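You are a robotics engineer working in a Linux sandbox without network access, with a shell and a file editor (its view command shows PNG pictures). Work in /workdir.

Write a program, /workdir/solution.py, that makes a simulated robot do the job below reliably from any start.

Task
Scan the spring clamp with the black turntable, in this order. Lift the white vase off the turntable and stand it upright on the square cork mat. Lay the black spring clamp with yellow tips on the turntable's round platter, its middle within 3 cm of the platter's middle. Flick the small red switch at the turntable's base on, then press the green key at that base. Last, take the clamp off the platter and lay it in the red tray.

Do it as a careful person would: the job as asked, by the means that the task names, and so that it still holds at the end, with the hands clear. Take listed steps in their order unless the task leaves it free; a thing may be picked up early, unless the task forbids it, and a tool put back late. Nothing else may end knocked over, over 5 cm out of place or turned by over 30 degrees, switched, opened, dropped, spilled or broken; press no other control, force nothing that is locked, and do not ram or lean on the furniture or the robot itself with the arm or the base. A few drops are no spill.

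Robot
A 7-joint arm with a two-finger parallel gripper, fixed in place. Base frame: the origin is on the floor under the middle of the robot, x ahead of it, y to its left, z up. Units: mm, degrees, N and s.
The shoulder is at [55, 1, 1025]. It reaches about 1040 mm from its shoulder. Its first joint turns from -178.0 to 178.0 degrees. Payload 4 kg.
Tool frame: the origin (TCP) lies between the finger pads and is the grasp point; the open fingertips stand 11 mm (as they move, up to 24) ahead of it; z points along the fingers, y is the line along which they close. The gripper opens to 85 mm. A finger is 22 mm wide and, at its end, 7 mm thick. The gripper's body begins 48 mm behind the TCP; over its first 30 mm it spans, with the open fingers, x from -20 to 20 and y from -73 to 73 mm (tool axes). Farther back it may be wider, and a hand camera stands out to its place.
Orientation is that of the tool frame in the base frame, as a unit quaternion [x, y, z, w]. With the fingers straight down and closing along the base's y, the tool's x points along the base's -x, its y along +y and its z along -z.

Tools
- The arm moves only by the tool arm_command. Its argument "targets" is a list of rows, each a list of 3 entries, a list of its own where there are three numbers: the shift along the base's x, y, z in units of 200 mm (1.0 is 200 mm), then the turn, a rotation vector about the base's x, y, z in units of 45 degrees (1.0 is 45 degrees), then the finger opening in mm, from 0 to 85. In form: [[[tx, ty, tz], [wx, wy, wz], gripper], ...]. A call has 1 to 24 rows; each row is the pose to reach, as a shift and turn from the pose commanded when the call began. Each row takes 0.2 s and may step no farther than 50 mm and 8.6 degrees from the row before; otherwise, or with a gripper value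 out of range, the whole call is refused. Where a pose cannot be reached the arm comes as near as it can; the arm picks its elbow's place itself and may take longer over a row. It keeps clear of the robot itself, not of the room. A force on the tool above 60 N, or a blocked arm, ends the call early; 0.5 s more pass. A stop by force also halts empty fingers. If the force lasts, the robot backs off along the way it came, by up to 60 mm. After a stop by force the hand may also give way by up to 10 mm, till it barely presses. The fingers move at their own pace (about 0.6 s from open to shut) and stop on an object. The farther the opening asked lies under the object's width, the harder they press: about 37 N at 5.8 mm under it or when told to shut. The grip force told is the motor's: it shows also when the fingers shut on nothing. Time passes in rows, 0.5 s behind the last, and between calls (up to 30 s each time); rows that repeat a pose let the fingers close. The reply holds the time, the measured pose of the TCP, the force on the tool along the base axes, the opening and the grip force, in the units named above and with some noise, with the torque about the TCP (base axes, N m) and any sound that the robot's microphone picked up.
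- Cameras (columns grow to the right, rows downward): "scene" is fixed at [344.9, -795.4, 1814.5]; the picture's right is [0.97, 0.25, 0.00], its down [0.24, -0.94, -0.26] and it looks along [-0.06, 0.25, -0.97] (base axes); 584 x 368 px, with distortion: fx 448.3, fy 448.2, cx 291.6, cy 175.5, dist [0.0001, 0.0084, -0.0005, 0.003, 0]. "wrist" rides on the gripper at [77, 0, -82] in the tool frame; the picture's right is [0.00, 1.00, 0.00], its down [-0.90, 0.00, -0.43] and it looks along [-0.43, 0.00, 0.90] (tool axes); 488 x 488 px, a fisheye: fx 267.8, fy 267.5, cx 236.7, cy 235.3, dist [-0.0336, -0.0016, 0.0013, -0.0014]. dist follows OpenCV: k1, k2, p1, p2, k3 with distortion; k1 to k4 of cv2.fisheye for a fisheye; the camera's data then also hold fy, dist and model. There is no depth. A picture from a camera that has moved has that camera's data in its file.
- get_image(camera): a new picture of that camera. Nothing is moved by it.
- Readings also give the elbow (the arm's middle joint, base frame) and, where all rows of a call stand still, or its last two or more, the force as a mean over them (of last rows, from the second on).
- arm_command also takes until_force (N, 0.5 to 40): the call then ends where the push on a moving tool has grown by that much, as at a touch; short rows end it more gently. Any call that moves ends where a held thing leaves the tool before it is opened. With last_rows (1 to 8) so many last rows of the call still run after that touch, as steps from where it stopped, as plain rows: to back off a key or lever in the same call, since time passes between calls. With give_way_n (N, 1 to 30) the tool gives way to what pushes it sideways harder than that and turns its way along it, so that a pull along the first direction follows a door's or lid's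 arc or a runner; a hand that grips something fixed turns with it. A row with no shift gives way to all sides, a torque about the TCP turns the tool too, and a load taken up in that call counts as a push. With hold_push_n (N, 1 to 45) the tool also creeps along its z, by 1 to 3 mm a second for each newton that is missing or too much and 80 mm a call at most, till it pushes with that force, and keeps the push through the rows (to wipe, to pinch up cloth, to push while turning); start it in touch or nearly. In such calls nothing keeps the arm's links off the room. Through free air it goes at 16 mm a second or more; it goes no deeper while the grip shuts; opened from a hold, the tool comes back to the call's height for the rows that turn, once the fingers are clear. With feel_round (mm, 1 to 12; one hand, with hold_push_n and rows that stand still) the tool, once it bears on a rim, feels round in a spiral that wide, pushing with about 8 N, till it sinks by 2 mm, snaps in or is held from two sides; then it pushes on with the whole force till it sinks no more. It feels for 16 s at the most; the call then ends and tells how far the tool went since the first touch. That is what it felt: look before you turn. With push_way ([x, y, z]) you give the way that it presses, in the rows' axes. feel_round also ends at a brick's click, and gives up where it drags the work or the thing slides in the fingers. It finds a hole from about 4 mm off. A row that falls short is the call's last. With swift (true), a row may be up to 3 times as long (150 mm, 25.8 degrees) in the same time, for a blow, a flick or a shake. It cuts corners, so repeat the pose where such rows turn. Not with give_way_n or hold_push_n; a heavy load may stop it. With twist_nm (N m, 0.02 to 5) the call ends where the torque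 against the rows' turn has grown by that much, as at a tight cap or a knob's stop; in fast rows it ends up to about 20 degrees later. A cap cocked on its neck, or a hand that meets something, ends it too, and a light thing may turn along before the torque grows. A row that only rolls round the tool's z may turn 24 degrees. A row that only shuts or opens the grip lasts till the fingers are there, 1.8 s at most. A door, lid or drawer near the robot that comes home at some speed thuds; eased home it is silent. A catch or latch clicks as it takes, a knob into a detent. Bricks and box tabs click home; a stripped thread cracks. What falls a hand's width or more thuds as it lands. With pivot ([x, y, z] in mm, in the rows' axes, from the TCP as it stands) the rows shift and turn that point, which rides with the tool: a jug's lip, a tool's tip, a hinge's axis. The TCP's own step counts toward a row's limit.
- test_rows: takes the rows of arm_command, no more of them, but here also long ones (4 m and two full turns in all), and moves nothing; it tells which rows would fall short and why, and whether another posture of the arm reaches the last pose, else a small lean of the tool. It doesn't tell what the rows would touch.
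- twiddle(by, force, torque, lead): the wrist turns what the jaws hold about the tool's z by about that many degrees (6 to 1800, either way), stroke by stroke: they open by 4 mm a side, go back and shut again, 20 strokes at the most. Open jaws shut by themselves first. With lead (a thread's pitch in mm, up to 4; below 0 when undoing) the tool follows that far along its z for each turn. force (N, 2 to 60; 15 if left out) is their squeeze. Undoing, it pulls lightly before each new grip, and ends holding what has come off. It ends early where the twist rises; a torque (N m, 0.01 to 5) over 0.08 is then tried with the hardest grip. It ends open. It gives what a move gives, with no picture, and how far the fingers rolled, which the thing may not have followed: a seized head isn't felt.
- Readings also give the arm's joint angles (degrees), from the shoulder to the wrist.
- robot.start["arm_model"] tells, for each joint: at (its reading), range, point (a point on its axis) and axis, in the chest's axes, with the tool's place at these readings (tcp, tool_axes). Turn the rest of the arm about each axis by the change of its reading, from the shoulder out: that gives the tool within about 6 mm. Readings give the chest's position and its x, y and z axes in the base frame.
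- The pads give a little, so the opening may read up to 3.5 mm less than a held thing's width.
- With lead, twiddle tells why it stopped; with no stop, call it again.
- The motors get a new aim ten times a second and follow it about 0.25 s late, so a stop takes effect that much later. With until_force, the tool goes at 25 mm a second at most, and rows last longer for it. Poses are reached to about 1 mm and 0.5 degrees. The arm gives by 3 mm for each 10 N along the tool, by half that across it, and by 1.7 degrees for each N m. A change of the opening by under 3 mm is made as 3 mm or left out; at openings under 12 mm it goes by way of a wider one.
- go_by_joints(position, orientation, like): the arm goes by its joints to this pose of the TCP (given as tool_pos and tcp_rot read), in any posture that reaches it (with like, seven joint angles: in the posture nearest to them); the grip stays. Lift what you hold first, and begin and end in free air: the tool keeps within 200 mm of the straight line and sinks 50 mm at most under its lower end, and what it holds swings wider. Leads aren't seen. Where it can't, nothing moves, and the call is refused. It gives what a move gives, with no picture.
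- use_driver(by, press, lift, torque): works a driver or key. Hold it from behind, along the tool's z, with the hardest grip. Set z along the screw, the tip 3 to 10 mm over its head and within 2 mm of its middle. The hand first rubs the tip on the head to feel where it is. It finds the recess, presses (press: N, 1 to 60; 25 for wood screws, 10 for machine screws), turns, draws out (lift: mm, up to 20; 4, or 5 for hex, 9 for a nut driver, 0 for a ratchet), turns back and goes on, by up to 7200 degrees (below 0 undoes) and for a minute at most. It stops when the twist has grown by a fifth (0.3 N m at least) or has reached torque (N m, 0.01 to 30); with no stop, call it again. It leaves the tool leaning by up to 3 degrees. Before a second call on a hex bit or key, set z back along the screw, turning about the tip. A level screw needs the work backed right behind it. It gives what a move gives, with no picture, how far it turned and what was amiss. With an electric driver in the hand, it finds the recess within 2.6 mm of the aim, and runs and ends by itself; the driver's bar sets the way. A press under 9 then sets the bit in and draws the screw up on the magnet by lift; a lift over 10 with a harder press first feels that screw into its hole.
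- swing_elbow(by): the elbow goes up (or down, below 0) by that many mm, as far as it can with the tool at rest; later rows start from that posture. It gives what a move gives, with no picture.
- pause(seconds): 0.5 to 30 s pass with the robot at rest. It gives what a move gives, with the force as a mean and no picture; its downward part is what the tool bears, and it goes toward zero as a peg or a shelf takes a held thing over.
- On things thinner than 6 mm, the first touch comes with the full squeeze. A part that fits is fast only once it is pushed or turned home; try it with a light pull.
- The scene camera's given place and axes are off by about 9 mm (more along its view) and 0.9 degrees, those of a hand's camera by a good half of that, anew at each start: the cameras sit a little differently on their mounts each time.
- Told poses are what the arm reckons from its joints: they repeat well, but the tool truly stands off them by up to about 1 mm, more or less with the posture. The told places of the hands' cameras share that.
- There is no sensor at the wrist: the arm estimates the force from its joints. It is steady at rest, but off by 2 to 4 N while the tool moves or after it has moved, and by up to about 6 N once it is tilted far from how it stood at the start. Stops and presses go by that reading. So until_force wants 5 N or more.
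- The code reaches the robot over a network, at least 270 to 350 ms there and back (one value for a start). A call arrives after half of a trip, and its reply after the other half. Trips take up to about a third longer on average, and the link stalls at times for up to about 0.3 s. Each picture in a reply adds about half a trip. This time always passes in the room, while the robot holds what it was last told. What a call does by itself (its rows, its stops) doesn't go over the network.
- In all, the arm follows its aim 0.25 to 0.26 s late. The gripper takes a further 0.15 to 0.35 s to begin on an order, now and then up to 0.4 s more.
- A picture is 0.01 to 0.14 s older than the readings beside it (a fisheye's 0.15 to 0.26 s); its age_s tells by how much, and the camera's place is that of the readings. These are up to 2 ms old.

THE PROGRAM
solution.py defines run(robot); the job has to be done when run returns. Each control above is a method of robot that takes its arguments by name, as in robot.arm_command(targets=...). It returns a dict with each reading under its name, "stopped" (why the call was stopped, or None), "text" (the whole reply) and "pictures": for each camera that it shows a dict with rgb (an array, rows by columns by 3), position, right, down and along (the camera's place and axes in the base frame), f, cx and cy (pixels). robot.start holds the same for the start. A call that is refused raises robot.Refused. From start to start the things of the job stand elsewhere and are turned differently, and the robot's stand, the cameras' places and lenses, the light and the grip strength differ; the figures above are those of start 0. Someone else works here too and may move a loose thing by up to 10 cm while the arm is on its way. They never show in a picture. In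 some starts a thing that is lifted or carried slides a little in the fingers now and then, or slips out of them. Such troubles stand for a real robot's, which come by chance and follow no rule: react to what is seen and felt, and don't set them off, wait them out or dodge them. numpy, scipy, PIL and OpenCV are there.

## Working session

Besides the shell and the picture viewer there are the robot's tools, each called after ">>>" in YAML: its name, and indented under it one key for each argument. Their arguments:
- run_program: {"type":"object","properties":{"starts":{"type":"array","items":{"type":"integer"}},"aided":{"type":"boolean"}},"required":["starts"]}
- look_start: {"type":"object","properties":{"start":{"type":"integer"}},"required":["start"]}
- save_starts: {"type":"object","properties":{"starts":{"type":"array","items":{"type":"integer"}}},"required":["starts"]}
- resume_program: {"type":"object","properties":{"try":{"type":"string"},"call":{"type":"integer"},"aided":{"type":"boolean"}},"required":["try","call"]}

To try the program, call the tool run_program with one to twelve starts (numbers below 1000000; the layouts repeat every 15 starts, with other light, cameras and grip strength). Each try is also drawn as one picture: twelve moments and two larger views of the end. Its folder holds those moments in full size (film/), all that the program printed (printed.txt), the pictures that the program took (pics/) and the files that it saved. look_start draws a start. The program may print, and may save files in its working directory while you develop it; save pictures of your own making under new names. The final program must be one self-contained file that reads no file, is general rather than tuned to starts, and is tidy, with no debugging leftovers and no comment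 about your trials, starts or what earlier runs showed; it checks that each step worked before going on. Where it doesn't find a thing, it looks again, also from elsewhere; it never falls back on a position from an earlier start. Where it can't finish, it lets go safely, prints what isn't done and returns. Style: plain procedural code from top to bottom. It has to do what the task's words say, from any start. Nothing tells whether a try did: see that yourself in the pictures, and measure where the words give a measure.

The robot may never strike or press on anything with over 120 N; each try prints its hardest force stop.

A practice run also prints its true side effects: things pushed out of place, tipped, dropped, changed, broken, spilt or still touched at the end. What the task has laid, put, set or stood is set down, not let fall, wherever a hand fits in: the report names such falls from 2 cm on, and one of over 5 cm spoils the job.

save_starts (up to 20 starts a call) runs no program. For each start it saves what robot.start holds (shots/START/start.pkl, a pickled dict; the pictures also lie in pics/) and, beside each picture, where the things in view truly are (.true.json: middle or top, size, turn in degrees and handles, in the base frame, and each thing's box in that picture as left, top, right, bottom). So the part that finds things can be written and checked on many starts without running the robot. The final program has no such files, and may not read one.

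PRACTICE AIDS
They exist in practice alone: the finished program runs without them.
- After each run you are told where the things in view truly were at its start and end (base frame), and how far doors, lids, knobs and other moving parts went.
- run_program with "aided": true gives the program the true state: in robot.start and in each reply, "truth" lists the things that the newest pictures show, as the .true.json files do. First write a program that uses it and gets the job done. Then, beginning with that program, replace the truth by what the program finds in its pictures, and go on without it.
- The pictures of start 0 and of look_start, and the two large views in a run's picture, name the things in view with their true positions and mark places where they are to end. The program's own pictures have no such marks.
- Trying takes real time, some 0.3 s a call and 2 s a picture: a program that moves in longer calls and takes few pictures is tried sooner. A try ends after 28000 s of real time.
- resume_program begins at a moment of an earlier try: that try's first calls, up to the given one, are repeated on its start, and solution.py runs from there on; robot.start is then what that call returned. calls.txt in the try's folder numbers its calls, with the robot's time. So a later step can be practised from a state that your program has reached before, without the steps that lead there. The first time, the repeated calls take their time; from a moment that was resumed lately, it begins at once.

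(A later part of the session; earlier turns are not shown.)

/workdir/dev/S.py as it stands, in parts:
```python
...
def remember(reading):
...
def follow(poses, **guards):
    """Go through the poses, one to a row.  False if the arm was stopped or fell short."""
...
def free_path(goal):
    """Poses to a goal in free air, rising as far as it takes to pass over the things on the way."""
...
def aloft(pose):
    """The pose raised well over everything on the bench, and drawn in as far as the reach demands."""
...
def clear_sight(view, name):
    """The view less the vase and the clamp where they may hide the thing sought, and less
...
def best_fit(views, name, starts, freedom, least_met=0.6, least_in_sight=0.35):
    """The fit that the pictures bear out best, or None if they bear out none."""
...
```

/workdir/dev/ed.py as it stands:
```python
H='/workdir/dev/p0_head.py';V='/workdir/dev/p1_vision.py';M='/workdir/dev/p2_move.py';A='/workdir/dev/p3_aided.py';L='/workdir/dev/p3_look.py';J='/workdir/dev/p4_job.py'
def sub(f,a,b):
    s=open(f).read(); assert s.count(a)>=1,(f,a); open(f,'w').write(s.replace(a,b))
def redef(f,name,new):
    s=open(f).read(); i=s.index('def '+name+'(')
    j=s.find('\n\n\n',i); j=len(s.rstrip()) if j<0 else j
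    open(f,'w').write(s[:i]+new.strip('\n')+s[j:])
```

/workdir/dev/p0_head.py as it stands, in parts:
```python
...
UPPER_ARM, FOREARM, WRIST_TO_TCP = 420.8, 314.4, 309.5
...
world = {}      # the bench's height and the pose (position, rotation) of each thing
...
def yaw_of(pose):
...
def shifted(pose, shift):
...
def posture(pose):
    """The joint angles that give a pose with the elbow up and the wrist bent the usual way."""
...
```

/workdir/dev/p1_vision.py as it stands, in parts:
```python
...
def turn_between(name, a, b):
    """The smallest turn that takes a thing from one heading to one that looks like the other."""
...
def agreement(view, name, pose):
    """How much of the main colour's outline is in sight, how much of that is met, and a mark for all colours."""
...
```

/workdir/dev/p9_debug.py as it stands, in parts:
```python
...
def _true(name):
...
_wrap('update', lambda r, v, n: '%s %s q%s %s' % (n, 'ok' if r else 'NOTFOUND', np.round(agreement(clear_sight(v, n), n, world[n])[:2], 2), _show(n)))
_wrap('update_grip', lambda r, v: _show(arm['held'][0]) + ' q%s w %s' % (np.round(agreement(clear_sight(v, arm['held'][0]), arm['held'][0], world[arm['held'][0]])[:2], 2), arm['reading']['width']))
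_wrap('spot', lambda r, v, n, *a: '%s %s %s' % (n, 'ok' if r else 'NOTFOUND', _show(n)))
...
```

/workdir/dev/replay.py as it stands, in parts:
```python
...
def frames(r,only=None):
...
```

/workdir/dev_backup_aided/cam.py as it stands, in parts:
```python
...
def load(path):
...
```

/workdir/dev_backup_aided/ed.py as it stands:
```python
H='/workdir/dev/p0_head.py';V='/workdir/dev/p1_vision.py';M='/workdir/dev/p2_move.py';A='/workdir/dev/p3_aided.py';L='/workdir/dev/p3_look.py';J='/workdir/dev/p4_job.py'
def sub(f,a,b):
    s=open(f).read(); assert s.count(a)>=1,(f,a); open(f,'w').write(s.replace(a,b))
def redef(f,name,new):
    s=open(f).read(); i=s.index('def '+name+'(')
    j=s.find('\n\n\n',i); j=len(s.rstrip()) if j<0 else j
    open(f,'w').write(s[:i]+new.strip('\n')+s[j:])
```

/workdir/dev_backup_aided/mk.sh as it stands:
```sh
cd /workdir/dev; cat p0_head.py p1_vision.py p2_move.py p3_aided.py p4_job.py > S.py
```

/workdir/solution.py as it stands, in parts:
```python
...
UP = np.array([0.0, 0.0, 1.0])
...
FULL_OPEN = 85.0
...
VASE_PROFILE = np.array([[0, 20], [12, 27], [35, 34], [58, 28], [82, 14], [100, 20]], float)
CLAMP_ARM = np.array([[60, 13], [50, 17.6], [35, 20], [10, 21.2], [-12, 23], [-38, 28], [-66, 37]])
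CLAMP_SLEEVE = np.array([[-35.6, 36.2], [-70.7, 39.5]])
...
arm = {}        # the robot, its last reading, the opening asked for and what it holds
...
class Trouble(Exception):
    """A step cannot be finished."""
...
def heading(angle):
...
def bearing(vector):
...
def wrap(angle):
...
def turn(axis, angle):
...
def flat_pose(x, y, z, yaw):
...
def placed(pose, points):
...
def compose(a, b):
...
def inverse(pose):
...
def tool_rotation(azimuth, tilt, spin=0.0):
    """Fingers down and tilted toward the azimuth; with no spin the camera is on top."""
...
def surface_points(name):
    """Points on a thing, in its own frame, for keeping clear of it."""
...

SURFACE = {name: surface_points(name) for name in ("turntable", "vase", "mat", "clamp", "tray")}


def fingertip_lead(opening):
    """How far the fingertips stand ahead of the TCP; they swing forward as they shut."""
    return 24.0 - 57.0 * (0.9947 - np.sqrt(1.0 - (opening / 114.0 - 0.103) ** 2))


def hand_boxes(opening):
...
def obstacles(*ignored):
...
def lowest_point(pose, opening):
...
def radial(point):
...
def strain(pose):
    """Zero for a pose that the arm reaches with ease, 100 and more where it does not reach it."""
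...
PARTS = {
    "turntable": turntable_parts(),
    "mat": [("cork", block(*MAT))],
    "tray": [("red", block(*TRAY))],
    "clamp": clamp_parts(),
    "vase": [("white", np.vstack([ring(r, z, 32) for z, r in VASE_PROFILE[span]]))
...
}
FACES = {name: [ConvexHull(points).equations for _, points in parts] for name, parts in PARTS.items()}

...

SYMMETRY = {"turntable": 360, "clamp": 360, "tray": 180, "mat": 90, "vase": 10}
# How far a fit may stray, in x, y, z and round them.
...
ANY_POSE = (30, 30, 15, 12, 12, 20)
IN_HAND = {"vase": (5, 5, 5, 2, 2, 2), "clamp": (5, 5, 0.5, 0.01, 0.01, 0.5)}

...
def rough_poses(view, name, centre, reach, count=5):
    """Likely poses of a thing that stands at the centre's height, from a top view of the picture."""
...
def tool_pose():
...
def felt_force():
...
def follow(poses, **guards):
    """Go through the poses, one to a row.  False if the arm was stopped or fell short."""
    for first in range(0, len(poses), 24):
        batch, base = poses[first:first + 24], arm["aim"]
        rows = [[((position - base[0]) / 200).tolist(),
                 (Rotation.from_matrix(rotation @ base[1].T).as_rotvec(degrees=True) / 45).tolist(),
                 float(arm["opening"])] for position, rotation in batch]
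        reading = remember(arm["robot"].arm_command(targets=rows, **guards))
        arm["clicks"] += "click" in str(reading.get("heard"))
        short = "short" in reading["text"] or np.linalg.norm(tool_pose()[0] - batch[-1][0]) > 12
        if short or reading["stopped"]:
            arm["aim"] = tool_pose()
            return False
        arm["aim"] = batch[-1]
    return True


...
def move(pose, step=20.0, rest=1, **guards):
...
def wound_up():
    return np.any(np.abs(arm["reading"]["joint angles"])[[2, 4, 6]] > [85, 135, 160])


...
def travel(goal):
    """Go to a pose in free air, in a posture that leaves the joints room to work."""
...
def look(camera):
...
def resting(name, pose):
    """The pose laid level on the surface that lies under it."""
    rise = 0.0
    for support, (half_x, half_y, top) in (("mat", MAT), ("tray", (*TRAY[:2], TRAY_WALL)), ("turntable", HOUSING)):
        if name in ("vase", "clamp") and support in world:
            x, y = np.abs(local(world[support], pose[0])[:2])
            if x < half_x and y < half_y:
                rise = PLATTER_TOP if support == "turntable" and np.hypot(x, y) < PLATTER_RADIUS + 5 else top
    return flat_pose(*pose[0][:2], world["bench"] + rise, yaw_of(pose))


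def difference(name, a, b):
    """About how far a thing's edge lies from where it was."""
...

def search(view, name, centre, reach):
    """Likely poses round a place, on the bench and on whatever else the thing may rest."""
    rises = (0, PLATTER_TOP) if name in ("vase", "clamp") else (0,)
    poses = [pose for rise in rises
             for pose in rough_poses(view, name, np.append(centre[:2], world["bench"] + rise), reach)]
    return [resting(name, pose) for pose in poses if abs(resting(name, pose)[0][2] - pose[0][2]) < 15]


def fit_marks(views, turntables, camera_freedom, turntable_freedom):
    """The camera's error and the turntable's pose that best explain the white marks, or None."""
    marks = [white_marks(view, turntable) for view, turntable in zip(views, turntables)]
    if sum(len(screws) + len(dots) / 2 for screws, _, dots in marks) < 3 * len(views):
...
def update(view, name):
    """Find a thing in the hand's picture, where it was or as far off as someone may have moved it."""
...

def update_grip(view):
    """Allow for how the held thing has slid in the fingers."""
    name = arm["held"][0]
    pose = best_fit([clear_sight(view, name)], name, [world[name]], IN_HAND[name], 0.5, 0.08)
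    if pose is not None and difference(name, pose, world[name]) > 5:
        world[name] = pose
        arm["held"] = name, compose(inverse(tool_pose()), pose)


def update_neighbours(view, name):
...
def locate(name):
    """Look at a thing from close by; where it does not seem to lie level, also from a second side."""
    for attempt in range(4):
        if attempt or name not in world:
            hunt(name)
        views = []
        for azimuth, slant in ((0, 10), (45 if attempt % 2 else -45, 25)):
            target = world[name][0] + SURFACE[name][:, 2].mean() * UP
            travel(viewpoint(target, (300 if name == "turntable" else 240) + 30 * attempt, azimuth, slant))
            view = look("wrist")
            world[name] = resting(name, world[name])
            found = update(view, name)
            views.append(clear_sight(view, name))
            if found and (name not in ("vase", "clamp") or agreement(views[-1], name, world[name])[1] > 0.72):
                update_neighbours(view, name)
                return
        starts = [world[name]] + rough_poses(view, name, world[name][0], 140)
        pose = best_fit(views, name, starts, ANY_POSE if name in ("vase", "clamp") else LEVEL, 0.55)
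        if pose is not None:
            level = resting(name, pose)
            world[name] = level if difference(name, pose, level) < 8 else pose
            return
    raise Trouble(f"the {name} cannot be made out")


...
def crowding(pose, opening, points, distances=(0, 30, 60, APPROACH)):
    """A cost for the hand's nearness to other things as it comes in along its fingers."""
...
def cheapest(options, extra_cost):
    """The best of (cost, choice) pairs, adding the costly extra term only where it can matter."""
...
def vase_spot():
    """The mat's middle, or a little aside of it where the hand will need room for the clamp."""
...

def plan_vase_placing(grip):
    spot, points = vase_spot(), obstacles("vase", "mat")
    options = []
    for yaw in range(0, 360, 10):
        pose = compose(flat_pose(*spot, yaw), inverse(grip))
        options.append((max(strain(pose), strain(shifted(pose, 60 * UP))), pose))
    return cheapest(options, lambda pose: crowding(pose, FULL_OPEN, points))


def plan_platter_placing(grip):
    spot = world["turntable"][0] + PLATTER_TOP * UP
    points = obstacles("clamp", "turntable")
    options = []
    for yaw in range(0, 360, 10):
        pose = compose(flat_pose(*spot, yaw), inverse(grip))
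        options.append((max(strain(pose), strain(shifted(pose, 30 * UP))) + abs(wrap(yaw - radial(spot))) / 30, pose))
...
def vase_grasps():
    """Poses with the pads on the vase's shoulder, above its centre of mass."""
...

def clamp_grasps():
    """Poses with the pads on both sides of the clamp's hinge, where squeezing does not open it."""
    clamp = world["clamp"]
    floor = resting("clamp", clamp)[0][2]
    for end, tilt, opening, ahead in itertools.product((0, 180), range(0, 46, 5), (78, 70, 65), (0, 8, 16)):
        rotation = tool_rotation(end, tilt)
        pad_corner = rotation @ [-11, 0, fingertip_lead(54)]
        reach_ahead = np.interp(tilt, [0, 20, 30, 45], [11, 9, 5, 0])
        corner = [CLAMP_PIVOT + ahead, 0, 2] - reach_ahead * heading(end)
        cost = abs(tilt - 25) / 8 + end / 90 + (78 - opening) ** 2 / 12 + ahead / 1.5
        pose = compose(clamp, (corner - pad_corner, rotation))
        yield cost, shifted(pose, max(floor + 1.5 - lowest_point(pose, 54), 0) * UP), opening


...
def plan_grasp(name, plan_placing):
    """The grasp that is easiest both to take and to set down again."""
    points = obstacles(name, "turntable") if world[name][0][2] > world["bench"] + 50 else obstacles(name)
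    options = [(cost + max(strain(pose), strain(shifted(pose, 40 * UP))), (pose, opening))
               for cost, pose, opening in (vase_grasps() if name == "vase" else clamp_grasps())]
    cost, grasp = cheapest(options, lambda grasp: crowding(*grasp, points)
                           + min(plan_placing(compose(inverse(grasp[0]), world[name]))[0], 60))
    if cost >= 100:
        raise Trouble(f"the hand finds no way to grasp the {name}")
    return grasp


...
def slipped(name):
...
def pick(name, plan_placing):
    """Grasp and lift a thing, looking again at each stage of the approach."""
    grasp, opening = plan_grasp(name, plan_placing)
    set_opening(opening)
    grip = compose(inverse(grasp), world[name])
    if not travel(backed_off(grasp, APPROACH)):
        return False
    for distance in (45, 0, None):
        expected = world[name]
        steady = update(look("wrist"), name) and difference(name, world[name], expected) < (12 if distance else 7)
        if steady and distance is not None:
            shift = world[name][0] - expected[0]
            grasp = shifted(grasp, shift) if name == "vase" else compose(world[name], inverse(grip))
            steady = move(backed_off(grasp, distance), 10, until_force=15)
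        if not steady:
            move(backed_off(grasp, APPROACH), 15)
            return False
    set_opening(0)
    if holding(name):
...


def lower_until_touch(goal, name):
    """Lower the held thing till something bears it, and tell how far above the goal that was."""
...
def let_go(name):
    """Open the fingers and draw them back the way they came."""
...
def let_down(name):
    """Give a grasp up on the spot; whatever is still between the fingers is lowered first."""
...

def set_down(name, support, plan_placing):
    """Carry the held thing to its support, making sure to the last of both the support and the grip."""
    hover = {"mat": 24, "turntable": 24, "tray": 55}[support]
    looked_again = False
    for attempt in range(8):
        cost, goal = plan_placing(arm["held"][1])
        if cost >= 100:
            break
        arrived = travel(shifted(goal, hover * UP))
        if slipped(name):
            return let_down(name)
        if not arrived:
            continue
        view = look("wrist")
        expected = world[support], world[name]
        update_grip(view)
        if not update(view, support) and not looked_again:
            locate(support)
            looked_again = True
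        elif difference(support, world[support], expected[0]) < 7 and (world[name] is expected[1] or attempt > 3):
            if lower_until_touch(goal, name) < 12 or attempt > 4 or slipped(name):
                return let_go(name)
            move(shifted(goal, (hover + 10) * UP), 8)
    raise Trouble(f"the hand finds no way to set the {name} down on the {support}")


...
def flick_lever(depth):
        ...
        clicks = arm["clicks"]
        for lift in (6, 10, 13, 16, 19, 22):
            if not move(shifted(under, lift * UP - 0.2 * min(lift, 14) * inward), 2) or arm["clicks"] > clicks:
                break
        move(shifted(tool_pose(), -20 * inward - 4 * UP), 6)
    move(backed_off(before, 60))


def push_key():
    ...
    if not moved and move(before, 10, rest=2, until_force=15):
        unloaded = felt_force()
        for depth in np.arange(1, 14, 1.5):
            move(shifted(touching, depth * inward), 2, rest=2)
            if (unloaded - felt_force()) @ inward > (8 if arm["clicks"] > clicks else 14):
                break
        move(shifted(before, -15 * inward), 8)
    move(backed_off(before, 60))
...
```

```bash
cd /workdir && cat > /tmp/a.py <<'E'
import sys; sys.path.insert(0,'/workdir/dev')
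from replay import *
rng=np.random.default_rng(0)
for r in sorted(glob.glob('runs/009*')+glob.glob('runs/010*')+glob.glob('old/007*')):
    D=pickle.load(open(r+'/dump.pkl','rb'))
    idx=[i for i,d in enumerate(D) if d['held'] and d['held'][0]=='clamp' and not D[i-1]['held']]
    if not idx: continue
    for i,d,v in frames(r,idx):
        v=S.clear_sight(v,'clamp'); p0=S.world['clamp']; t=S._true('clamp')
        if not t: continue
        t=t[0]; s='%s %d err0 %s %.0f m%.2f'%(r[-11:],i,(p0[0]-t[0]).round().astype(int),S.turn_between('clamp',S.yaw_of(p0),S.yaw_of(t)),S.agreement(v,'clamp',p0)[2])
        for k,off in enumerate(([0,0,0],[-8,0,0],[8,0,0],[0,0,-10])):
            st=S.shifted(p0,d['tool'][1]@off)
            p=S.best_fit([v],'clamp',[st],(10,10,.01,.01,.01,1),0.5,0.08)
            s+=' | '+('none' if p is None else '%.0f>%.0f m%.2f>%.2f'%(np.linalg.norm((st[0]-t[0])[:2]),np.linalg.norm((p[0]-t[0])[:2]),S.agreement(v,'clamp',st)[2],S.agreement(v,'clamp',p)[2]))
        print(s)
E
python /tmp/a.py
```

```text
/007_start0 14 err0 [ 1  0 -2] 1 m0.24 | 1>1 m0.24>0.25 | 7>1 m0.11>0.25 | 7>2 m0.09>0.25 | 5>2 m0.19>0.19
/007_start0 27 err0 [ 0 -2 -2] 0 m0.52 | 2>1 m0.52>0.51 | 4>7 m0.21>0.55 | 7>5 m0.25>0.48 | 6>5 m0.38>0.48
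/007_start1 14 err0 [-1 -1 -1] 2 m0.17 | 2>1 m0.17>0.17 | 9>1 m0.06>0.16 | 6>3 m0.06>0.17 | 6>4 m0.17>0.24
/007_start1 27 err0 [ 1 -2 -1] 1 m0.60 | 2>2 m0.60>0.74 | 7>2 m0.42>0.75 | 9>2 m0.38>0.73 | 2>3 m0.58>0.53
007_start12 14 err0 [ 0  0 -1] 0 m0.23 | 0>1 m0.23>0.23 | 7>0 m0.09>0.23 | 7>1 m0.09>0.23 | 5>2 m0.11>0.23
007_start12 27 err0 [1 1 3] 1 m0.40 | 1>1 m0.40>0.65 | 6>0 m0.26>0.65 | 8>2 m0.26>0.63 | 3>4 m0.44>0.47
/007_start2 14 err0 [0 1 0] 0 m0.27 | 1>2 m0.27>0.27 | 7>2 m0.11>0.27 | 7>2 m0.11>0.27 | 4>4 m0.19>0.22
/007_start2 27 err0 [ 1  0 -1] 0 m0.86 | 1>1 m0.86>0.86 | 8>1 m0.35>0.86 | 8>1 m0.46>0.86 | 2>1 m0.70>0.59
/007_start5 18 err0 [1 1 2] 0 m0.21 | 2>0 m0.21>0.24 | 5>2 m0.10>0.24 | 8>2 m0.08>0.23 | 3>4 m0.18>0.18
/007_start5 31 err0 [1 0 2] 0 m0.55 | 1>2 m0.55>0.58 | 5>7 m0.17>0.60 | 6>4 m0.29>0.52 | 7>5 m0.42>0.52
/009_start4 21 err0 [-2  0 -2] 3 m0.09 | 2>4 m0.09>0.27 | 9>4 m0.00>0.26 | 6>5 m0.00>0.27 | 6>6 m0.04>0.24
/009_start4 35 err0 [-1  0 -2] 2 m0.17 | 1>4 m0.17>0.72 | 9>4 m0.15>0.71 | 7>4 m0.08>0.70 | 2>4 m0.10>0.55
/009_start9 20 err0 [-3 -1  0] 3 m0.05 | 3>3 m0.05>0.15 | 10>3 m0.00>0.14 | 5>3 m0.00>0.15 | 7>4 m0.05>0.16
/009_start9 38 err0 [ 0 -1 -1] 0 m0.79 | 1>2 m0.79>0.82 | 9>2 m0.36>0.81 | 7>2 m0.38>0.81 | 3>2 m0.59>0.60
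/010_start0 19 err0 [ 0  1 -3] 2 m0.10 | 1>3 m0.10>0.27 | 8>3 m0.00>0.27 | 7>3 m0.00>0.26 | 5>4 m0.05>0.27
/010_start0 28 err0 [ 1 -3 -4] 2 m0.41 | 3>3 m0.41>0.58 | 5>7 m0.19>0.63 | 8>4 m0.23>0.54 | 5>5 m0.37>0.52
/010_start1 21 err0 [-1  0 -2] 0 m0.25 | 1>1 m0.25>0.26 | 8>0 m0.10>0.27 | 7>2 m0.09>0.26 | 5>3 m0.18>0.26
/010_start1 30 err0 [-1  0 -1] 0 m0.79 | 1>1 m0.79>0.77 | 9>1 m0.34>0.77 | 7>1 m0.43>0.77 | 3>2 m0.59>0.56
010_start10 24 err0 [-2  1 -1] 2 m0.12 | 3>3 m0.12>0.21 | 11>3 m0.02>0.21 | 5>2 m0.02>0.20 | 4>2 m0.10>0.22
010_start10 38 err0 [-1 -1  0] 1 m0.80 | 1>2 m0.80>0.80 | 9>2 m0.36>0.79 | 7>2 m0.41>0.79 | 2>1 m0.61>0.70
010_start11 20 err0 [2 1 0] 0 m0.02 | 3>4 m0.02>0.26 | 5>3 m0.08>0.26 | none | 2>5 m0.06>0.23
010_start12 19 err0 [3 0 1] 0 m0.12 | 3>1 m0.12>0.23 | 4>1 m0.11>0.19 | 10>1 m0.07>0.23 | 2>2 m0.22>0.23
010_start12 29 err0 [ 1 -1 -1] 1 m0.16 | 2>1 m0.16>0.67 | 7>2 m0.17>0.67 | 8>1 m0.11>0.67 | 4>1 m0.11>0.53
010_start13 23 err0 [0 2 0] 1 m0.31 | 2>2 m0.31>0.32 | 9>2 m0.11>0.28 | 6>2 m0.10>0.31 | 4>3 m0.15>0.30
010_start13 32 err0 [ 0  0 -1] 1 m0.49 | 0>1 m0.49>0.73 | 7>2 m0.23>0.72 | 8>1 m0.28>0.73 | 4>2 m0.37>0.60
010_start14 19 err0 [0 0 0] 0 m0.29 | 0>1 m0.29>0.29 | 7>1 m0.12>0.27 | 8>1 m0.12>0.33 | 2>5 m0.20>0.30
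010_start14 28 err0 [ 0 -2  1] 1 m0.69 | 2>2 m0.69>0.74 | 7>3 m0.28>0.71 | 7>2 m0.39>0.64 | 5>5 m0.54>0.55
/010_start3 19 err0 [ 0  3 -4] 4 m0.12 | 3>3 m0.12>0.15 | 9>2 m0.04>0.15 | 5>4 m0.05>0.12 | 7>7 m0.10>0.15
/010_start5 19 err0 [2 2 3] 0 m0.12 | 3>0 m0.12>0.24 | 4>1 m0.11>0.24 | 10>2 m0.07>0.23 | 2>4 m0.19>0.17
/010_start5 27 err0 [1 1 1] 0 m0.24 | 1>1 m0.24>0.24 | 6>2 m0.09>0.24 | 8>0 m0.09>0.23 | 4>3 m0.18>0.18
/010_start5 35 err0 [2 3 6] 0 m0.44 | 3>2 m0.44>0.55 | 2>4 m0.31>0.65 | 9>6 m0.13>0.48 | 4>7 m0.34>0.46
/010_start6 23 err0 [-2  0 -2] 1 m0.29 | 2>3 m0.29>0.22 | 10>3 m0.12>0.16 | 5>3 m0.12>0.22 | 5>3 m0.21>0.31
/010_start6 37 err0 [-1 -1  0] 0 m0.66 | 1>1 m0.66>0.69 | 8>1 m0.25>0.71 | 6>2 m0.47>0.67 | 6>4 m0.48>0.59
/010_start7 20 err0 [1 1 1] 0 m0.08 | 1>2 m0.08>0.25 | 6>2 m0.06>0.26 | 8>2 m0.04>0.26 | 3>2 m0.12>0.26
/010_start7 29 err0 [2 0 0] 0 m0.31 | 2>2 m0.31>0.82 | 6>2 m0.23>0.80 | 10>2 m0.18>0.84 | 1>3 m0.40>0.54
```

```bash
cd /workdir && mkdir -p dev_backup_010 && cp dev/p*.py dev_backup_010/ && cat > /tmp/e.py <<'E'
import sys; sys.path.insert(0,'/workdir/dev')
from ed import *
# ---- head
sub(H,'''CLAMP_ARM = ''','''VASE_BELLY = np.array([0.0, 0.0, 35.0])
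CLAMP_ARM = ''')
sub(H,'''SURFACE = {name: surface_points(name) for name in ("turntable", "vase", "mat", "clamp", "tray")}
''','''SURFACE = {name: surface_points(name) for name in ("turntable", "vase", "mat", "clamp", "tray")}
# A fallen vase rests on its belly and its lip; this is its pose from the spot under the belly.
ON_ITS_SIDE = np.array([-34.2, 0.0, 40.6]), turn([0, 1, 0], 102.2)


def fallen(name, pose):
    return name == "vase" and pose[1][2, 2] < 0.5
''')
# ---- vision
sub(V,'''FACES = {name''','''PARTS["fallen vase"] = [(colour, placed(ON_ITS_SIDE, points)) for colour, points in PARTS["vase"]]
FACES = {name''')
sub(V,'"mat": 90, "vase": 10}','"mat": 90, "vase": 10, "fallen vase": 360}')
sub(V,'IN_HAND = {"vase": (5, 5, 5, 2, 2, 2), "clamp": (5, 5, 0.5, 0.01, 0.01, 0.5)}','IN_HAND = (10, 10, 0.01, 0.01, 0.01, 1)')
# ---- look
sub(L,'''    rise = 0.0
    for support''','''    if fallen(name, pose):
        upright = flat_pose(*placed(pose, VASE_BELLY), bearing(pose[1][:, 2]))
        return compose(resting(name, upright), ON_ITS_SIDE)
    rise = 0.0
    for support''')
redef(L,'search','''
def search(view, name, centre, reach):
    """Likely poses round a place, on the bench and on whatever else the thing may rest."""
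    poses = []
    for rise in (0, PLATTER_TOP) if name in ("vase", "clamp") else (0,):
        place = np.append(centre[:2], world["bench"] + rise)
        poses += rough_poses(view, name, place, reach)
        if name == "vase":
            poses += [compose(pose, ON_ITS_SIDE) for pose in rough_poses(view, "fallen vase", place, reach)]
    return [resting(name, pose) for pose in poses if abs(resting(name, pose)[0][2] - pose[0][2]) < 15]
''')
redef(L,'update_grip','''
def update_grip(view):
    """Allow for how the clamp has slid in the fingers; of a held vase the camera sees too little."""
    pose = best_fit([clear_sight(view, "clamp")], "clamp", [world["clamp"]], IN_HAND, 0.5, 0.08)
    if pose is None or difference("clamp", pose, world["clamp"]) < 6:
        return False
    arm["held"] = "clamp", compose(inverse(tool_pose()), pose)
    return True
''')
sub(L,'target = world[name][0] + SURFACE[name][:, 2].mean() * UP','target = placed(world[name], SURFACE[name][:, 2].mean() * UP)')
sub(L,'starts = [world[name]] + rough_poses(view, name, world[name][0], 140)','starts = [world[name]] + search(views[-1], name, world[name][0], 140)')
# ---- move
sub(M,'''        short = "short" in reading["text"] or np.linalg.norm(tool_pose()[0] - batch[-1][0]) > 12
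        if short or reading["stopped"]:''','''        if reading["stopped"] or "short" in reading["text"]:''')
sub(M,'> [85, 135, 160])','> [85, 90, 160])')
# ---- job
redef(J,'plan_vase_placing','''
def plan_vase_placing(grip):
    """Upright; or, where the hand cannot turn a fallen vase that far, on its side and turned for a better grasp."""
    spot, points = vase_spot(), obstacles("vase", "mat")
    ways = [(0, flat_pose(*spot, yaw)) for yaw in range(0, 360, 10)]
    if fallen("vase", world["vase"]):
        ways += [(40 + abs(abs(wrap(yaw - radial(spot))) - 105) / 10,
                  compose(flat_pose(*(spot - 30 * heading(yaw)), yaw), ON_ITS_SIDE)) for yaw in range(0, 360, 10)]
    options = []
    for cost, way in ways:
        pose = compose(way, inverse(grip))
        if lowest_point(pose, FULL_OPEN) > spot[2] + 8:
            options.append((cost + max(strain(pose), strain(shifted(pose, 60 * UP))), pose))
    return cheapest(options, lambda pose: crowding(pose, FULL_OPEN, points))
''')
sub(J,'''def clamp_grasps():''','''def fallen_vase_grasps():
    """Poses with the pads on both sides of the belly, best leaning far toward the vase's top."""
    vase = world["vase"]
    floor = placed(vase, SURFACE["vase"])[:, 2].min()
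    for spin, tilt in itertools.product((0, 180), range(45, 140, 5)):
        rotation = tool_rotation(0, tilt, spin)
        pose = compose(vase, (52 * UP - (fingertip_lead(66) - 8) * rotation[:, 2], rotation))
        if lowest_point(pose, FULL_OPEN) > floor + 8:
            yield abs(tilt - 55) / 10 + spin / 30, pose, FULL_OPEN


def clamp_grasps():''')
sub(J,'''    options = [(cost + max(strain(pose), strain(shifted(pose, 40 * UP))), (pose, opening))
               for cost, pose, opening in (vase_grasps() if name == "vase" else clamp_grasps())]''','''    grasps = clamp_grasps if name == "clamp" else fallen_vase_grasps if fallen(name, world[name]) else vase_grasps
    options = [(cost + max(strain(pose), strain(shifted(pose, 40 * UP))), (pose, opening))
               for cost, pose, opening in grasps()]''')
sub(J,'min(plan_placing(compose(inverse(grasp[0]), world[name]))[0], 60))','min(plan_placing(compose(inverse(grasp[0]), world[name]))[0], 70))')
sub(J,'''            shift = world[name][0] - expected[0]
            grasp = shifted(grasp, shift) if name == "vase" else compose(world[name], inverse(grip))
''','''            if name == "vase" and not fallen(name, expected):
                world[name] = world[name][0], expected[1]
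            grasp = compose(world[name], inverse(grip))
''')
redef(J,'set_down','''
def set_down(name, support, plan_placing):
    """Carry the held thing to its support, making sure to the last of both the support and the grip."""
    hover = {"mat": 24, "turntable": 24, "tray": 55}[support]
    looked_again = False
    for attempt in range(8):
        cost, goal = plan_placing(arm["held"][1])
        if cost >= 100:
            break
        arrived = travel(shifted(goal, hover * UP))
        if slipped(name):
            return let_down(name)
        if not arrived:
            continue
        view, expected = look("wrist"), world[support]
        slid = name == "clamp" and attempt < 4 and update_grip(view)
        if not update(view, support) and not looked_again:
            locate(support)
            looked_again = True
        elif difference(support, world[support], expected) < 7 and not slid:
            if lower_until_touch(goal, name) < 22 or attempt > 4 or slipped(name):
                return let_go(name)
            move(shifted(goal, (hover + 10) * UP), 8)
    raise Trouble(f"the hand finds no way to set the {name} down on the {support}")
''')
sub(J,'''        for lift in (6, 10, 13, 16, 19, 22):
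            if not move(shifted(under, lift * UP - 0.2 * min(lift, 14) * inward), 2) or arm["clicks"] > clicks:
                break
''','''        for lift in range(7, 50, 3):            # the arm gives way under a stiff lever
            moved = move(shifted(under, lift * UP - 0.2 * min(lift, 14) * inward), 2)
            if not moved or arm["clicks"] > clicks or tool_pose()[0][2] - under[0][2] > 22:
                break
''')
sub(J,'''        move(shifted(tool_pose(), -20 * inward - 4 * UP), 6)
''','''        move((tool_pose()[0] - 4 * UP, under[1]), 8)
        move(shifted(arm["aim"], -20 * inward), 8)
''')
sub(J,'''        unloaded = felt_force()
        for depth in np.arange(1, 14, 1.5):
            move(shifted(touching, depth * inward), 2, rest=2)
            if (unloaded - felt_force()) @ inward > (8 if arm["clicks"] > clicks else 14):
                break
''','''        unloaded, pushes_since_click = felt_force(), 0
        for depth in np.arange(1, 30, 1.5):
            move(shifted(touching, depth * inward), 2, rest=2)
            pushes_since_click += arm["clicks"] > clicks
            force, advance = (unloaded - felt_force()) @ inward, (tool_pose()[0] - touching[0]) @ inward
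            if force > (8 if pushes_since_click > 2 else 42) or advance > 11:
                break
''')
E
python /tmp/e.py && cat dev/mk.sh && cat > dev/resume.py <<'E'
"""resume.py run pic first_step [held] : solution.py that takes up the state of that picture and runs STEPS[first_step:]."""
import sys,pickle,os,base64
run,pic,step=sys.argv[1],int(sys.argv[2]),int(sys.argv[3]); extra=open(sys.argv[4]).read() if len(sys.argv)>4 else ''
os.system('sh /workdir/dev/mk.sh')
d=pickle.load(open(run+'/dump.pkl','rb'))[pic]
state=base64.b64encode(pickle.dumps({k:d[k] for k in('world','error','held','tool','truth')})).decode()
open('/workdir/solution.py','a').write('''

import base64
_STATE = pickle.loads(base64.b64decode(%r))
def _resume():
    world.update(_STATE['world']); arm['camera error'] = _STATE['error']
    arm['opening'] = 85 if arm['reading']['width'] > 80 else 0
def _extra(): pass
%s
STEPS = (('resume', _resume), ('extra', _extra)) + STEPS[%d:]
'''%(state,extra,step))
E
sed -i "s/^_wrap('update_grip', lambda r, v: /_wrap('update_grip', lambda r, v: str(r) + ' ' + /" dev/p9_debug.py; sh dev/mk.sh; grep -n "pic \(2[6-9]\|30\)\|pick clamp" runs/010_start11/log.txt; sed -n '88,104p' runs/010_start11/calls.txt
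```

```text
cd /workdir/dev; cat p0_head.py p1_vision.py p2_move.py p3_look.py p4_job.py > S.py
if [ "$1" = final ]; then cp S.py ../solution.py; else cat S.py p9_debug.py > ../solution.py; fi
python -m pyflakes S.py 2>/dev/null; python -c "import sys; sys.path.insert(0,'/workdir'); import solution"
71:  97.8  pick clamp ok w 59.5 f 27.1
120: 188.9   pic 26 wrist
122: 192.4   pic 27 wrist
124: 195.9   pic 28 wrist
126: 200.7  pick clamp ok w 59.5 f 27.6
88 176.2 s arm_command
89 180.1 s arm_command
90 180.4 s get_image
91 187.4 s arm_command
92 188.9 s arm_command
93 189.2 s get_image
94 192.4 s arm_command
95 192.7 s get_image
96 195.9 s arm_command
97 196.3 s get_image
98 198.9 s arm_command
99 200.7 s arm_command
100 203.5 s arm_command
101 204.6 s swing_elbow
102 206.0 s arm_command
103 207.3 s arm_command
104 208.4 s arm_command
```

```bash
cd /workdir && cat > /tmp/x.py <<'E'
def _extra():
    robot = arm["robot"]
    def say(tag): print(tag, arm["reading"]["time"], tool_pose()[0].round(), np.round(arm["reading"]["joint angles"]).astype(int), arm["reading"]["width"])
    say("start")
    last = arm["reading"]["joint angles"][6]
    position, rotation = arm["aim"]
    print(move((position + 60 * UP, rotation @ turn(UP, np.sign(last) * np.clip(abs(last) - 130, 0, 45)))))
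    say("eased")
    print(move(aloft(arm["aim"]), 30)); say("aloft")
    def go(over):
        like = posture(over)
        if abs(like[4]) > 90:
            like[4:] = wrap(like[4] + 180), -like[5], wrap(like[6] + 180)
        try:
            remember(robot.go_by_joints(position=over[0].tolist(), like=like.tolist(), orientation=Rotation.from_matrix(over[1]).as_quat().tolist()))
            arm["aim"] = tool_pose(); say("went"); return True
        except robot.Refused as e:
            print("refused", like.round(), e); return False
    if not go(arm["aim"]):
        near = arm["shoulder"] + 560 * heading(radial(arm["aim"][0])); near[2] = 1080
        print(move((near, arm["aim"][1]), 30)); say("near")
        go(arm["aim"])
    raise Trouble("test over")
def withdraw(): pass
E
python dev/resume.py runs/010_start11 28 5 /tmp/x.py
```

```text
(no output)
```

>>> resume_program:
  try: "010_start11"
  call: 100
  aided: true

```text
start 11: the program ran to its end; ended at 212 s after 5 calls; force stops 0; side effects: spring clamp is still touched; spring clamp/arm is still touched; picture: runs/014_start11/film.png
truly, at the start (base frame, mm): plaster vase model middle [890.0, -70.0, 837.0], turned -37.0 degrees; cork box liner middle [544.0, -459.0, 725.0], turned 141.0 degrees; spring clamp middle [591.0, -246.0, 732.0], turned -45.0 degrees; scanner platter top [841.0, -106.0, 787.0], turned -135.0 degrees; scanner turntable power switch middle [810.0, 50.0, 742.0], turned to -0.0 degrees (shut 0.0, open 50.0); scanner turntable scan key middle [692.0, -77.0, 748.0], slid to -0.0 (shut 0.0, open 4.0); reject tray middle [771.0, -437.0, 737.0], turned -142.0 degrees
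truly, at the end (base frame, mm): plaster vase model middle [544.0, -458.0, 780.0], turned -116.0 degrees; cork box liner middle [544.0, -459.0, 725.0], turned 141.0 degrees; spring clamp middle [605.0, -147.0, 1078.0], turned -29.0 degrees; scanner platter top [842.0, -106.0, 787.0], turned -134.0 degrees; scanner turntable power switch middle [810.0, 50.0, 753.0], turned to 50.0 degrees (shut 0.0, open 50.0); reject tray middle [771.0, -437.0, 737.0], turned -142.0 degrees; scanner turntable platter middle [842.0, -106.0, 782.0], turned to 0.8 degrees (shut 0.0, open 360.0); scanner turntable middle [842.0, -106.0, 747.0], turned -135.0 degrees
truly, parts that move: scanner turntable power switch turns from 0 (shut) to 50 (open) degrees: -0 at the start, -0 to 50 on the way, 50 at the end; scanner turntable scan key slides from 0 (shut) to 4 (open) mm: -0 at the start, -0 to 4 on the way, -0 at the end; scanner turntable platter turns from 0 (shut) to 360 (open) degrees: 0 at the start, 0 to 0.8 on the way, 0.8 at the end; laser welder emergency stop slides from 0 (shut) to 8 (open) mm: 0 at the start, 0 to 0 on the way, 0 at the end
start 203.5 [ 831. -242.  831.] [-45  84 -88  55 -91 -58 175] 59.5
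True
eased 205.9 [ 831. -244.  892.] [-44  79 -88  52 -96 -61 132] 59.5
True
aloft 208.0 [ 812. -237. 1040.] [ -41   68  -93   42 -102  -74  138] 59.5
refused [-23.  48.   0.  44. -16.  58. -11.] it found no way there; nothing moved
True
near 211.1 [ 594. -168. 1080.] [ -71   56 -107   93 -109  -72  110] 59.5
refused [-26.  14.   0.  94. -22.  43.  -0.] it found no way there; nothing moved
Stopped: test over.  Not done: extra; laying the clamp in the tray; checking that the vase still stands on the mat.
```

```bash
cd /workdir && cat > /tmp/e.py <<'E'
import sys; sys.path.insert(0,'/workdir/dev')
from ed import *
redef(M,'unwind','''
def regain_posture(pose):
    """Go by the joints to a pose, with the elbow up and the wrist not rolled over."""
    like = posture(pose)
    if abs(like[4]) > 90:
        like[4:] = wrap(like[4] + 180), -like[5], wrap(like[6] + 180)
    try:
        remember(arm["robot"].go_by_joints(position=pose[0].tolist(), like=like.tolist(),
                                           orientation=Rotation.from_matrix(pose[1]).as_quat().tolist()))
    except arm["robot"].Refused:
        return False
    arm["aim"] = tool_pose()
    return True


def unwind(goal):
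    """Ease the last joint off its limit, rise clear of the things and go to high above the goal.

    Where the joints find no way there, the hand is drawn in and put in line with the forearm first."""
    last_joint = arm["reading"]["joint angles"][6]
    roll = np.sign(last_joint) * np.clip(abs(last_joint) - 130, 0, 45)
    move((arm["aim"][0] + 60 * UP, arm["aim"][1] @ turn(UP, roll)))
    move(aloft(arm["aim"]), 30)
    if arm["aim"][0][2] < world["bench"] + 280 or regain_posture(aloft(goal)):
        return
    position, rotation = arm["aim"]
    wrist = position - WRIST_TO_TCP * rotation[:, 2]
    excess = max(np.linalg.norm(wrist - arm["shoulder"]) - 560, 0)
    move(shifted(arm["aim"], -excess * heading(radial(wrist))), 30)
    wrist = arm["aim"][0] - WRIST_TO_TCP * rotation[:, 2]
    swing = Rotation.align_vectors([wrist - arm["reading"]["elbow"]], [rotation[:, 2]])[0].as_matrix()
    straightened = wrist + WRIST_TO_TCP * swing @ rotation[:, 2], swing @ rotation
    move(shifted(straightened, max(position[2] - straightened[0][2], 0) * UP), 30)
    regain_posture(aloft(goal))
''')
E
python /tmp/e.py; cat > /tmp/x.py <<'E'
def _extra():
    arm["held"] = _STATE['held']; arm["taken from"] = tool_pose()
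    set_down("clamp", "tray", plan_tray_placing)
E
python - <<'E'
import pickle
D=pickle.load(open('/workdir/runs/010_start11/dump.pkl','rb'))
print(len(D),[ (i,bool(d['held'])) for i,d in enumerate(D)][-4:])
E
cat > /tmp/x.py <<'E'
def _extra():
    arm["held"] = "clamp", compose(inverse(_STATE['tool']), world["clamp"]); arm["taken from"] = _STATE['tool']
    set_down("clamp", "tray", plan_tray_placing)
E
python dev/resume.py runs/010_start11 28 5 /tmp/x.py
```

```text
29 [(25, False), (26, False), (27, False), (28, False)]
```

>>> resume_program:
  try: "010_start11"
  call: 100
  aided: true

```text
start 11: the program ran to its end; ended at 250 s after 20 calls; force stops 0; side effects: none; picture: runs/015_start11/film.png
truly, at the start (base frame, mm): plaster vase model middle [890.0, -70.0, 837.0], turned -37.0 degrees; cork box liner middle [544.0, -459.0, 725.0], turned 141.0 degrees; spring clamp middle [591.0, -246.0, 732.0], turned -45.0 degrees; scanner platter top [841.0, -106.0, 787.0], turned -135.0 degrees; scanner turntable power switch middle [810.0, 50.0, 742.0], turned to -0.0 degrees (shut 0.0, open 50.0); scanner turntable scan key middle [692.0, -77.0, 748.0], slid to -0.0 (shut 0.0, open 4.0); reject tray middle [771.0, -437.0, 737.0], turned -142.0 degrees
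truly, at the end (base frame, mm): plaster vase model middle [544.0, -458.0, 780.0], turned -116.0 degrees; cork box liner middle [544.0, -459.0, 725.0], turned 141.0 degrees; spring clamp middle [771.0, -427.0, 736.0], turned 23.0 degrees; scanner platter top [842.0, -106.0, 787.0], turned -134.0 degrees; scanner turntable power switch middle [810.0, 50.0, 753.0], turned to 50.0 degrees (shut 0.0, open 50.0); scanner turntable scan key middle [692.0, -77.0, 748.0], slid to -0.0 (shut 0.0, open 4.0); reject tray middle [769.0, -436.0, 737.0], turned -142.0 degrees
truly, parts that move: scanner turntable power switch turns from 0 (shut) to 50 (open) degrees: -0 at the start, -0 to 50 on the way, 50 at the end; scanner turntable scan key slides from 0 (shut) to 4 (open) mm: -0 at the start, -0 to -0 on the way, -0 at the end; scanner turntable platter turns from 0 (shut) to 360 (open) degrees: 0.8 at the start, 0.8 to 0.8 on the way, 0.8 at the end
Done: the vase stands on the mat, the clamp was scanned and lies in the tray.
```

```bash
cd /workdir && cut -c1-170 runs/015_start11/log.txt
```

```text
 203.5   SHORT oached as far as the arm can: row 1 (row 1: joint 7 at its end (1 is at the shoulder); short by 21.0 mm and 2.0 degrees) [-45.  85. -90.  54. -89. -59. 175
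 209.3   REFUSED go_by_joints it found no way there; nothing moved
 215.4   REFUSED go_by_joints it found no way there; nothing moved
 224.7  travel ok [ 783. -441.  816.] [-46  78 -18  26 -20  56  81] elbow z 1114
 224.7  pic 0 wrist
 224.7  update_grip False [ 782.5 -444.5  791.1] yaw 24 tilt 10 ERR [ 2.3 -0.8  2.1] 1.2 tt 8 q[0.25 0.27] w 59.2
 224.7  update tray ok q[0.21 1.  ] [ 769.5 -435.   719.1] yaw 38 tilt 0 ERR [-1.5  2.  -0.9] 0.4 tt 0
 233.3  lower_until_touch clamp height -10.8 lean 10 force [-2.2  1.6 12.6]
 243.7   travel ok [ 719. -407.  866.] [-26  56  15  56 -18  44  10] elbow z 1258
 243.7   pic 1 wrist
 243.7   update clamp ok q[1.   0.89] [ 780.  -444.8  722.1] yaw 22 tilt 0 ERR [ 0.5  2.3 -1.9] 0.7 tt 2
 243.7   update tray ok q[1. 1.] [ 768.8 -433.9  719.1] yaw 38 tilt 0 ERR [-0.2  2.1 -0.9] 0.2 tt 0
 243.7  locate clamp [ 780.  -444.8  722.1] yaw 22 tilt 0 ERR [ 0.5  2.3 -1.9] 0.7 tt 2
 246.7   travel ok [ 488. -403.  908.] [-34  30  15 100 -19  26  17] elbow z 1387
 246.7   pic 2 wrist
 246.7   update vase ok q[1.   0.99] [ 544.8 -455.5  729.1] yaw -102 tilt 0 ERR [ 0.8  2.5 -0.9] 0.0 tt 0
 246.7   update tray ok q[1.   0.59] [ 767.5 -436.   719.1] yaw 38 tilt 0 ERR [-1.5  0.  -0.9] 0.0 tt 0
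 246.7   update mat ok q[0.87 0.97] [ 544.3 -456.8  719.1] yaw 50 tilt 0 ERR [ 0.3  2.2 -0.9] 0.8 tt 0
 246.7   update clamp ok q[1.   0.73] [ 783.  -447.2  722.1] yaw 21 tilt 0 ERR [ 3.5 -0.1 -1.9] 1.7 tt 2
 246.7  locate vase [ 544.8 -455.5  729.1] yaw -102 tilt 0 ERR [ 0.8  2.5 -0.9] 0.0 tt 0
 249.6  travel ok [ 488. -404. 1040.] [-30  22  20  87 -12  47  10] elbow z 1414
 249.6  END cpu 1
```

```bash
cd /workdir && cat > /tmp/e.py <<'E'
import sys; sys.path.insert(0,'/workdir/dev')
from ed import *
redef(M,'unwind','''
def unwind(goal):
    """Ease the last joint off its limit, rise clear of the things and go by the joints to high above the goal.

    Where they find no way, the wrist is rolled back first, with the hand nearly in line with the forearm."""
    last_joint = arm["reading"]["joint angles"][6]
    roll = np.sign(last_joint) * np.clip(abs(last_joint) - 130, 0, 45)
    move((arm["aim"][0] + 60 * UP, arm["aim"][1] @ turn(UP, roll)))
    move(aloft(arm["aim"]), 30)
    if arm["aim"][0][2] < world["bench"] + 280 or regain_posture(aloft(goal)):
        return
    direction = radial(arm["aim"][0])
    in_line = arm["shoulder"] + 620 * heading(direction) + 55 * UP, tool_rotation(direction, 50)
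    follow(free_path(in_line))
    remember(arm["robot"].swing_elbow(by=300))
    arm["aim"] = tool_pose()
    regain_posture(in_line)
''')
E
python /tmp/e.py; python dev/resume.py runs/010_start11 28 5 /tmp/x.py; python -c "
import sys; sys.path.insert(0,'dev'); import S, numpy as np
S.arm['shoulder']=np.array([55.,0,1025]); print(S.posture((S.arm['shoulder']+[620,0,55],S.tool_rotation(0,50))))"
```

```text
[ 5.67150456e-15  1.48858868e+01  0.00000000e+00  1.04178889e+02
  2.35743467e-14  1.09352237e+01 -2.54607998e-14]
```

>>> resume_program:
  try: "010_start11"
  call: 100
  aided: true

```text
start 11: the program ran to its end; ended at 472 s after 133 calls; force stops 0; side effects: none; picture: runs/016_start11/film.png
truly, at the start (base frame, mm): plaster vase model middle [890.0, -70.0, 837.0], turned -37.0 degrees; cork box liner middle [544.0, -459.0, 725.0], turned 141.0 degrees; spring clamp middle [591.0, -246.0, 732.0], turned -45.0 degrees; scanner platter top [841.0, -106.0, 787.0], turned -135.0 degrees; scanner turntable power switch middle [810.0, 50.0, 742.0], turned to -0.0 degrees (shut 0.0, open 50.0); scanner turntable scan key middle [692.0, -77.0, 748.0], slid to -0.0 (shut 0.0, open 4.0); reject tray middle [771.0, -437.0, 737.0], turned -142.0 degrees
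truly, at the end (base frame, mm): plaster vase model middle [544.0, -458.0, 780.0], turned -116.0 degrees; cork box liner middle [544.0, -459.0, 725.0], turned 141.0 degrees; spring clamp middle [828.0, -76.0, 799.0], turned -9.0 degrees; scanner platter top [842.0, -106.0, 787.0], turned -143.0 degrees; scanner turntable power switch middle [810.0, 50.0, 753.0], turned to 50.0 degrees (shut 0.0, open 50.0); scanner turntable scan key middle [692.0, -77.0, 748.0], slid to -0.0 (shut 0.0, open 4.0); reject tray middle [771.0, -437.0, 737.0], turned -142.0 degrees; scanner turntable platter middle [842.0, -106.0, 782.0], turned to -7.8 degrees (shut 0.0, open 360.0); scanner turntable middle [842.0, -106.0, 747.0], turned -135.0 degrees; scanner turntable cord middle [989.0, -249.0, 730.0]
truly, parts that move: scanner turntable power switch turns from 0 (shut) to 50 (open) degrees: -0 at the start, -0 to 50 on the way, 50 at the end; scanner turntable scan key slides from 0 (shut) to 4 (open) mm: -0 at the start, -0 to -0 on the way, -0 at the end; scanner turntable platter turns from 0 (shut) to 360 (open) degrees: 0.8 at the start, -7.9 to 0.8 on the way, -7.8 at the end; laser welder emergency stop slides from 0 (shut) to 8 (open) mm: 0 at the start, 0 to 0 on the way, 0 at the end
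Stopped: the hand finds no way to set the clamp down on the tray.  Not done: extra; laying the clamp in the tray; checking that the vase still stands on the mat.
```

```bash
cd /workdir && cut -c1-170 runs/016_start11/log.txt | head -12
```

```text
 203.5   SHORT oached as far as the arm can: row 1 (row 1: joint 7 at its end (1 is at the shoulder); short by 21.0 mm and 2.0 degrees) [-45.  85. -90.  54. -89. -59. 175
 209.3   REFUSED go_by_joints it found no way there; nothing moved
 212.1   POSTURE swing_elbow [ -38.   17.  -26.  104. -142.  -14.  146.]
 215.9   REFUSED go_by_joints it found no way there; nothing moved
 215.9   SHORT ched as far as the arm can: row 11 (row 11: joint 7 at its end (1 is at the shoulder); short by 23.0 mm and 3.0 degrees) [-64.  82. -98.  74. -86. -59. 175
 223.8   REFUSED go_by_joints it found no way there; nothing moved
 226.3   POSTURE swing_elbow [ -42.   16.  -20.  103. -152.  -13.  154.]
 230.6   REFUSED go_by_joints it found no way there; nothing moved
 230.6   SHORT roached as far as the arm can: row 9 (row 9: joint 7 at its end (1 is at the shoulder); short by 6.0 mm and 1.0 degrees) [-68.  80. -97.  74. -88. -58. 175
 234.7  travel FAILED [ 717. -365.  927.] [-68  80 -97  74 -88 -58 175] elbow z 1101
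 234.7   SHORT oached as far as the arm can: row 1 (row 1: joint 7 at its end (1 is at the shoulder); short by 20.0 mm and 3.0 degrees) [-68.  80. -97.  74. -88. -58. 175
 240.5   REFUSED go_by_joints it found no way there; nothing moved
```

```bash
cd /workdir && head -112 runs/016_start11/calls.txt | tail -14; cat > /tmp/x.py <<'E'
def _extra():
    robot = arm["robot"]
    def say(tag): print(tag, arm["reading"]["time"], tool_pose()[0].round(), np.round(arm["reading"]["joint angles"]).astype(int), arm["reading"]["width"])
    say("start")
    def go(tag, over, like):
        kw = {} if like is None else dict(like=[float(x) for x in like])
        try:
            remember(robot.go_by_joints(position=over[0].tolist(), orientation=Rotation.from_matrix(over[1]).as_quat().tolist(), **kw))
            arm["aim"] = tool_pose(); say("went " + tag); return True
        except robot.Refused as e:
            print("refused", tag, e); return False
    here = tool_pose(); j = np.array(arm["reading"]["joint angles"])
    go("plain in place", here, posture(here))
    go("up 50, no like", shifted(here, 50 * UP), None)
    go("up 50, like now", shifted(here, 60 * UP), j)
    go("plain, lower", shifted(here, -100 * UP), posture(shifted(here, -100 * UP)))
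    for j5 in (-100, -60, -20):
        j = np.array(arm["reading"]["joint angles"]); j[6] -= j5 - j[4]; j[4] = j5
        go("j5 %d" % j5, tool_pose(), j)
    raise Trouble("test over")
def withdraw(): pass
E
python dev/resume.py runs/010_start11 28 5 /tmp/x.py
```

```text
99 200.7 s arm_command
100 203.5 s arm_command
101 204.6 s arm_command
102 207.1 s arm_command
103 209.3 s arm_command
104 212.1 s arm_command
105 215.9 s swing_elbow
106 219.9 s arm_command
107 222.4 s arm_command
108 223.8 s arm_command
109 226.3 s arm_command
110 230.6 s swing_elbow
111 234.7 s arm_command
112 235.8 s arm_command
```

>>> resume_program:
  try: "016_start11"
  call: 105
  aided: true

```text
start 11: the program ran to its end; ended at 231 s after 7 calls; force stops 0; side effects: spring clamp is still touched; spring clamp/arm is still touched; picture: runs/017_start11/film.png
truly, at the start (base frame, mm): plaster vase model middle [890.0, -70.0, 837.0], turned -37.0 degrees; cork box liner middle [544.0, -459.0, 725.0], turned 141.0 degrees; spring clamp middle [591.0, -246.0, 732.0], turned -45.0 degrees; scanner platter top [841.0, -106.0, 787.0], turned -135.0 degrees; scanner turntable power switch middle [810.0, 50.0, 742.0], turned to -0.0 degrees (shut 0.0, open 50.0); scanner turntable scan key middle [692.0, -77.0, 748.0], slid to -0.0 (shut 0.0, open 4.0); reject tray middle [771.0, -437.0, 737.0], turned -142.0 degrees
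truly, at the end (base frame, mm): plaster vase model middle [544.0, -458.0, 780.0], turned -116.0 degrees; cork box liner middle [544.0, -459.0, 725.0], turned 141.0 degrees; spring clamp middle [658.0, -167.0, 1128.0], turned -16.0 degrees; scanner platter top [842.0, -106.0, 787.0], turned -134.0 degrees; scanner turntable power switch middle [810.0, 50.0, 753.0], turned to 50.0 degrees (shut 0.0, open 50.0); reject tray middle [771.0, -437.0, 737.0], turned -142.0 degrees; scanner turntable platter middle [842.0, -106.0, 782.0], turned to 0.8 degrees (shut 0.0, open 360.0); scanner turntable middle [842.0, -106.0, 747.0], turned -135.0 degrees
truly, parts that move: scanner turntable power switch turns from 0 (shut) to 50 (open) degrees: -0 at the start, -0 to 50 on the way, 50 at the end; scanner turntable scan key slides from 0 (shut) to 4 (open) mm: -0 at the start, -0 to -0 on the way, -0 at the end; scanner turntable platter turns from 0 (shut) to 360 (open) degrees: 0.8 at the start, 0.8 to 0.8 on the way, 0.8 at the end
start 215.6 [ 650. -187. 1080.] [ -38   17  -26  104 -142  -14  146] 59.5
refused plain in place it found no way there; nothing moved
went up 50, no like 219.8 [ 650. -187. 1129.] [ -68   30  -77   97 -111  -39  126] 59.5
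went up 50, like now 222.8 [ 650. -187. 1140.] [ -51   16  -43   96 -147  -25  153] 59.5
refused plain, lower it found no way there; nothing moved
went j5 -100 225.9 [ 650. -187. 1140.] [ -68   28  -76   95 -115  -38  130] 59.5
went j5 -60 229.6 [ 650. -186. 1140.] [ -61   63 -117   96  -78  -86  122] 59.5
went j5 -20 230.6 [ 650. -187. 1140.] [ -61   63 -117   96  -78  -86  122] 59.5
Stopped: test over.  Not done: extra; laying the clamp in the tray; checking that the vase still stands on the mat.
```

```bash
cd /workdir && cat > /tmp/x.py <<'E'
def _extra():
    pass
E
python dev/resume.py runs/010_start11 25 5 /tmp/x.py
```

```text
(no output)
```

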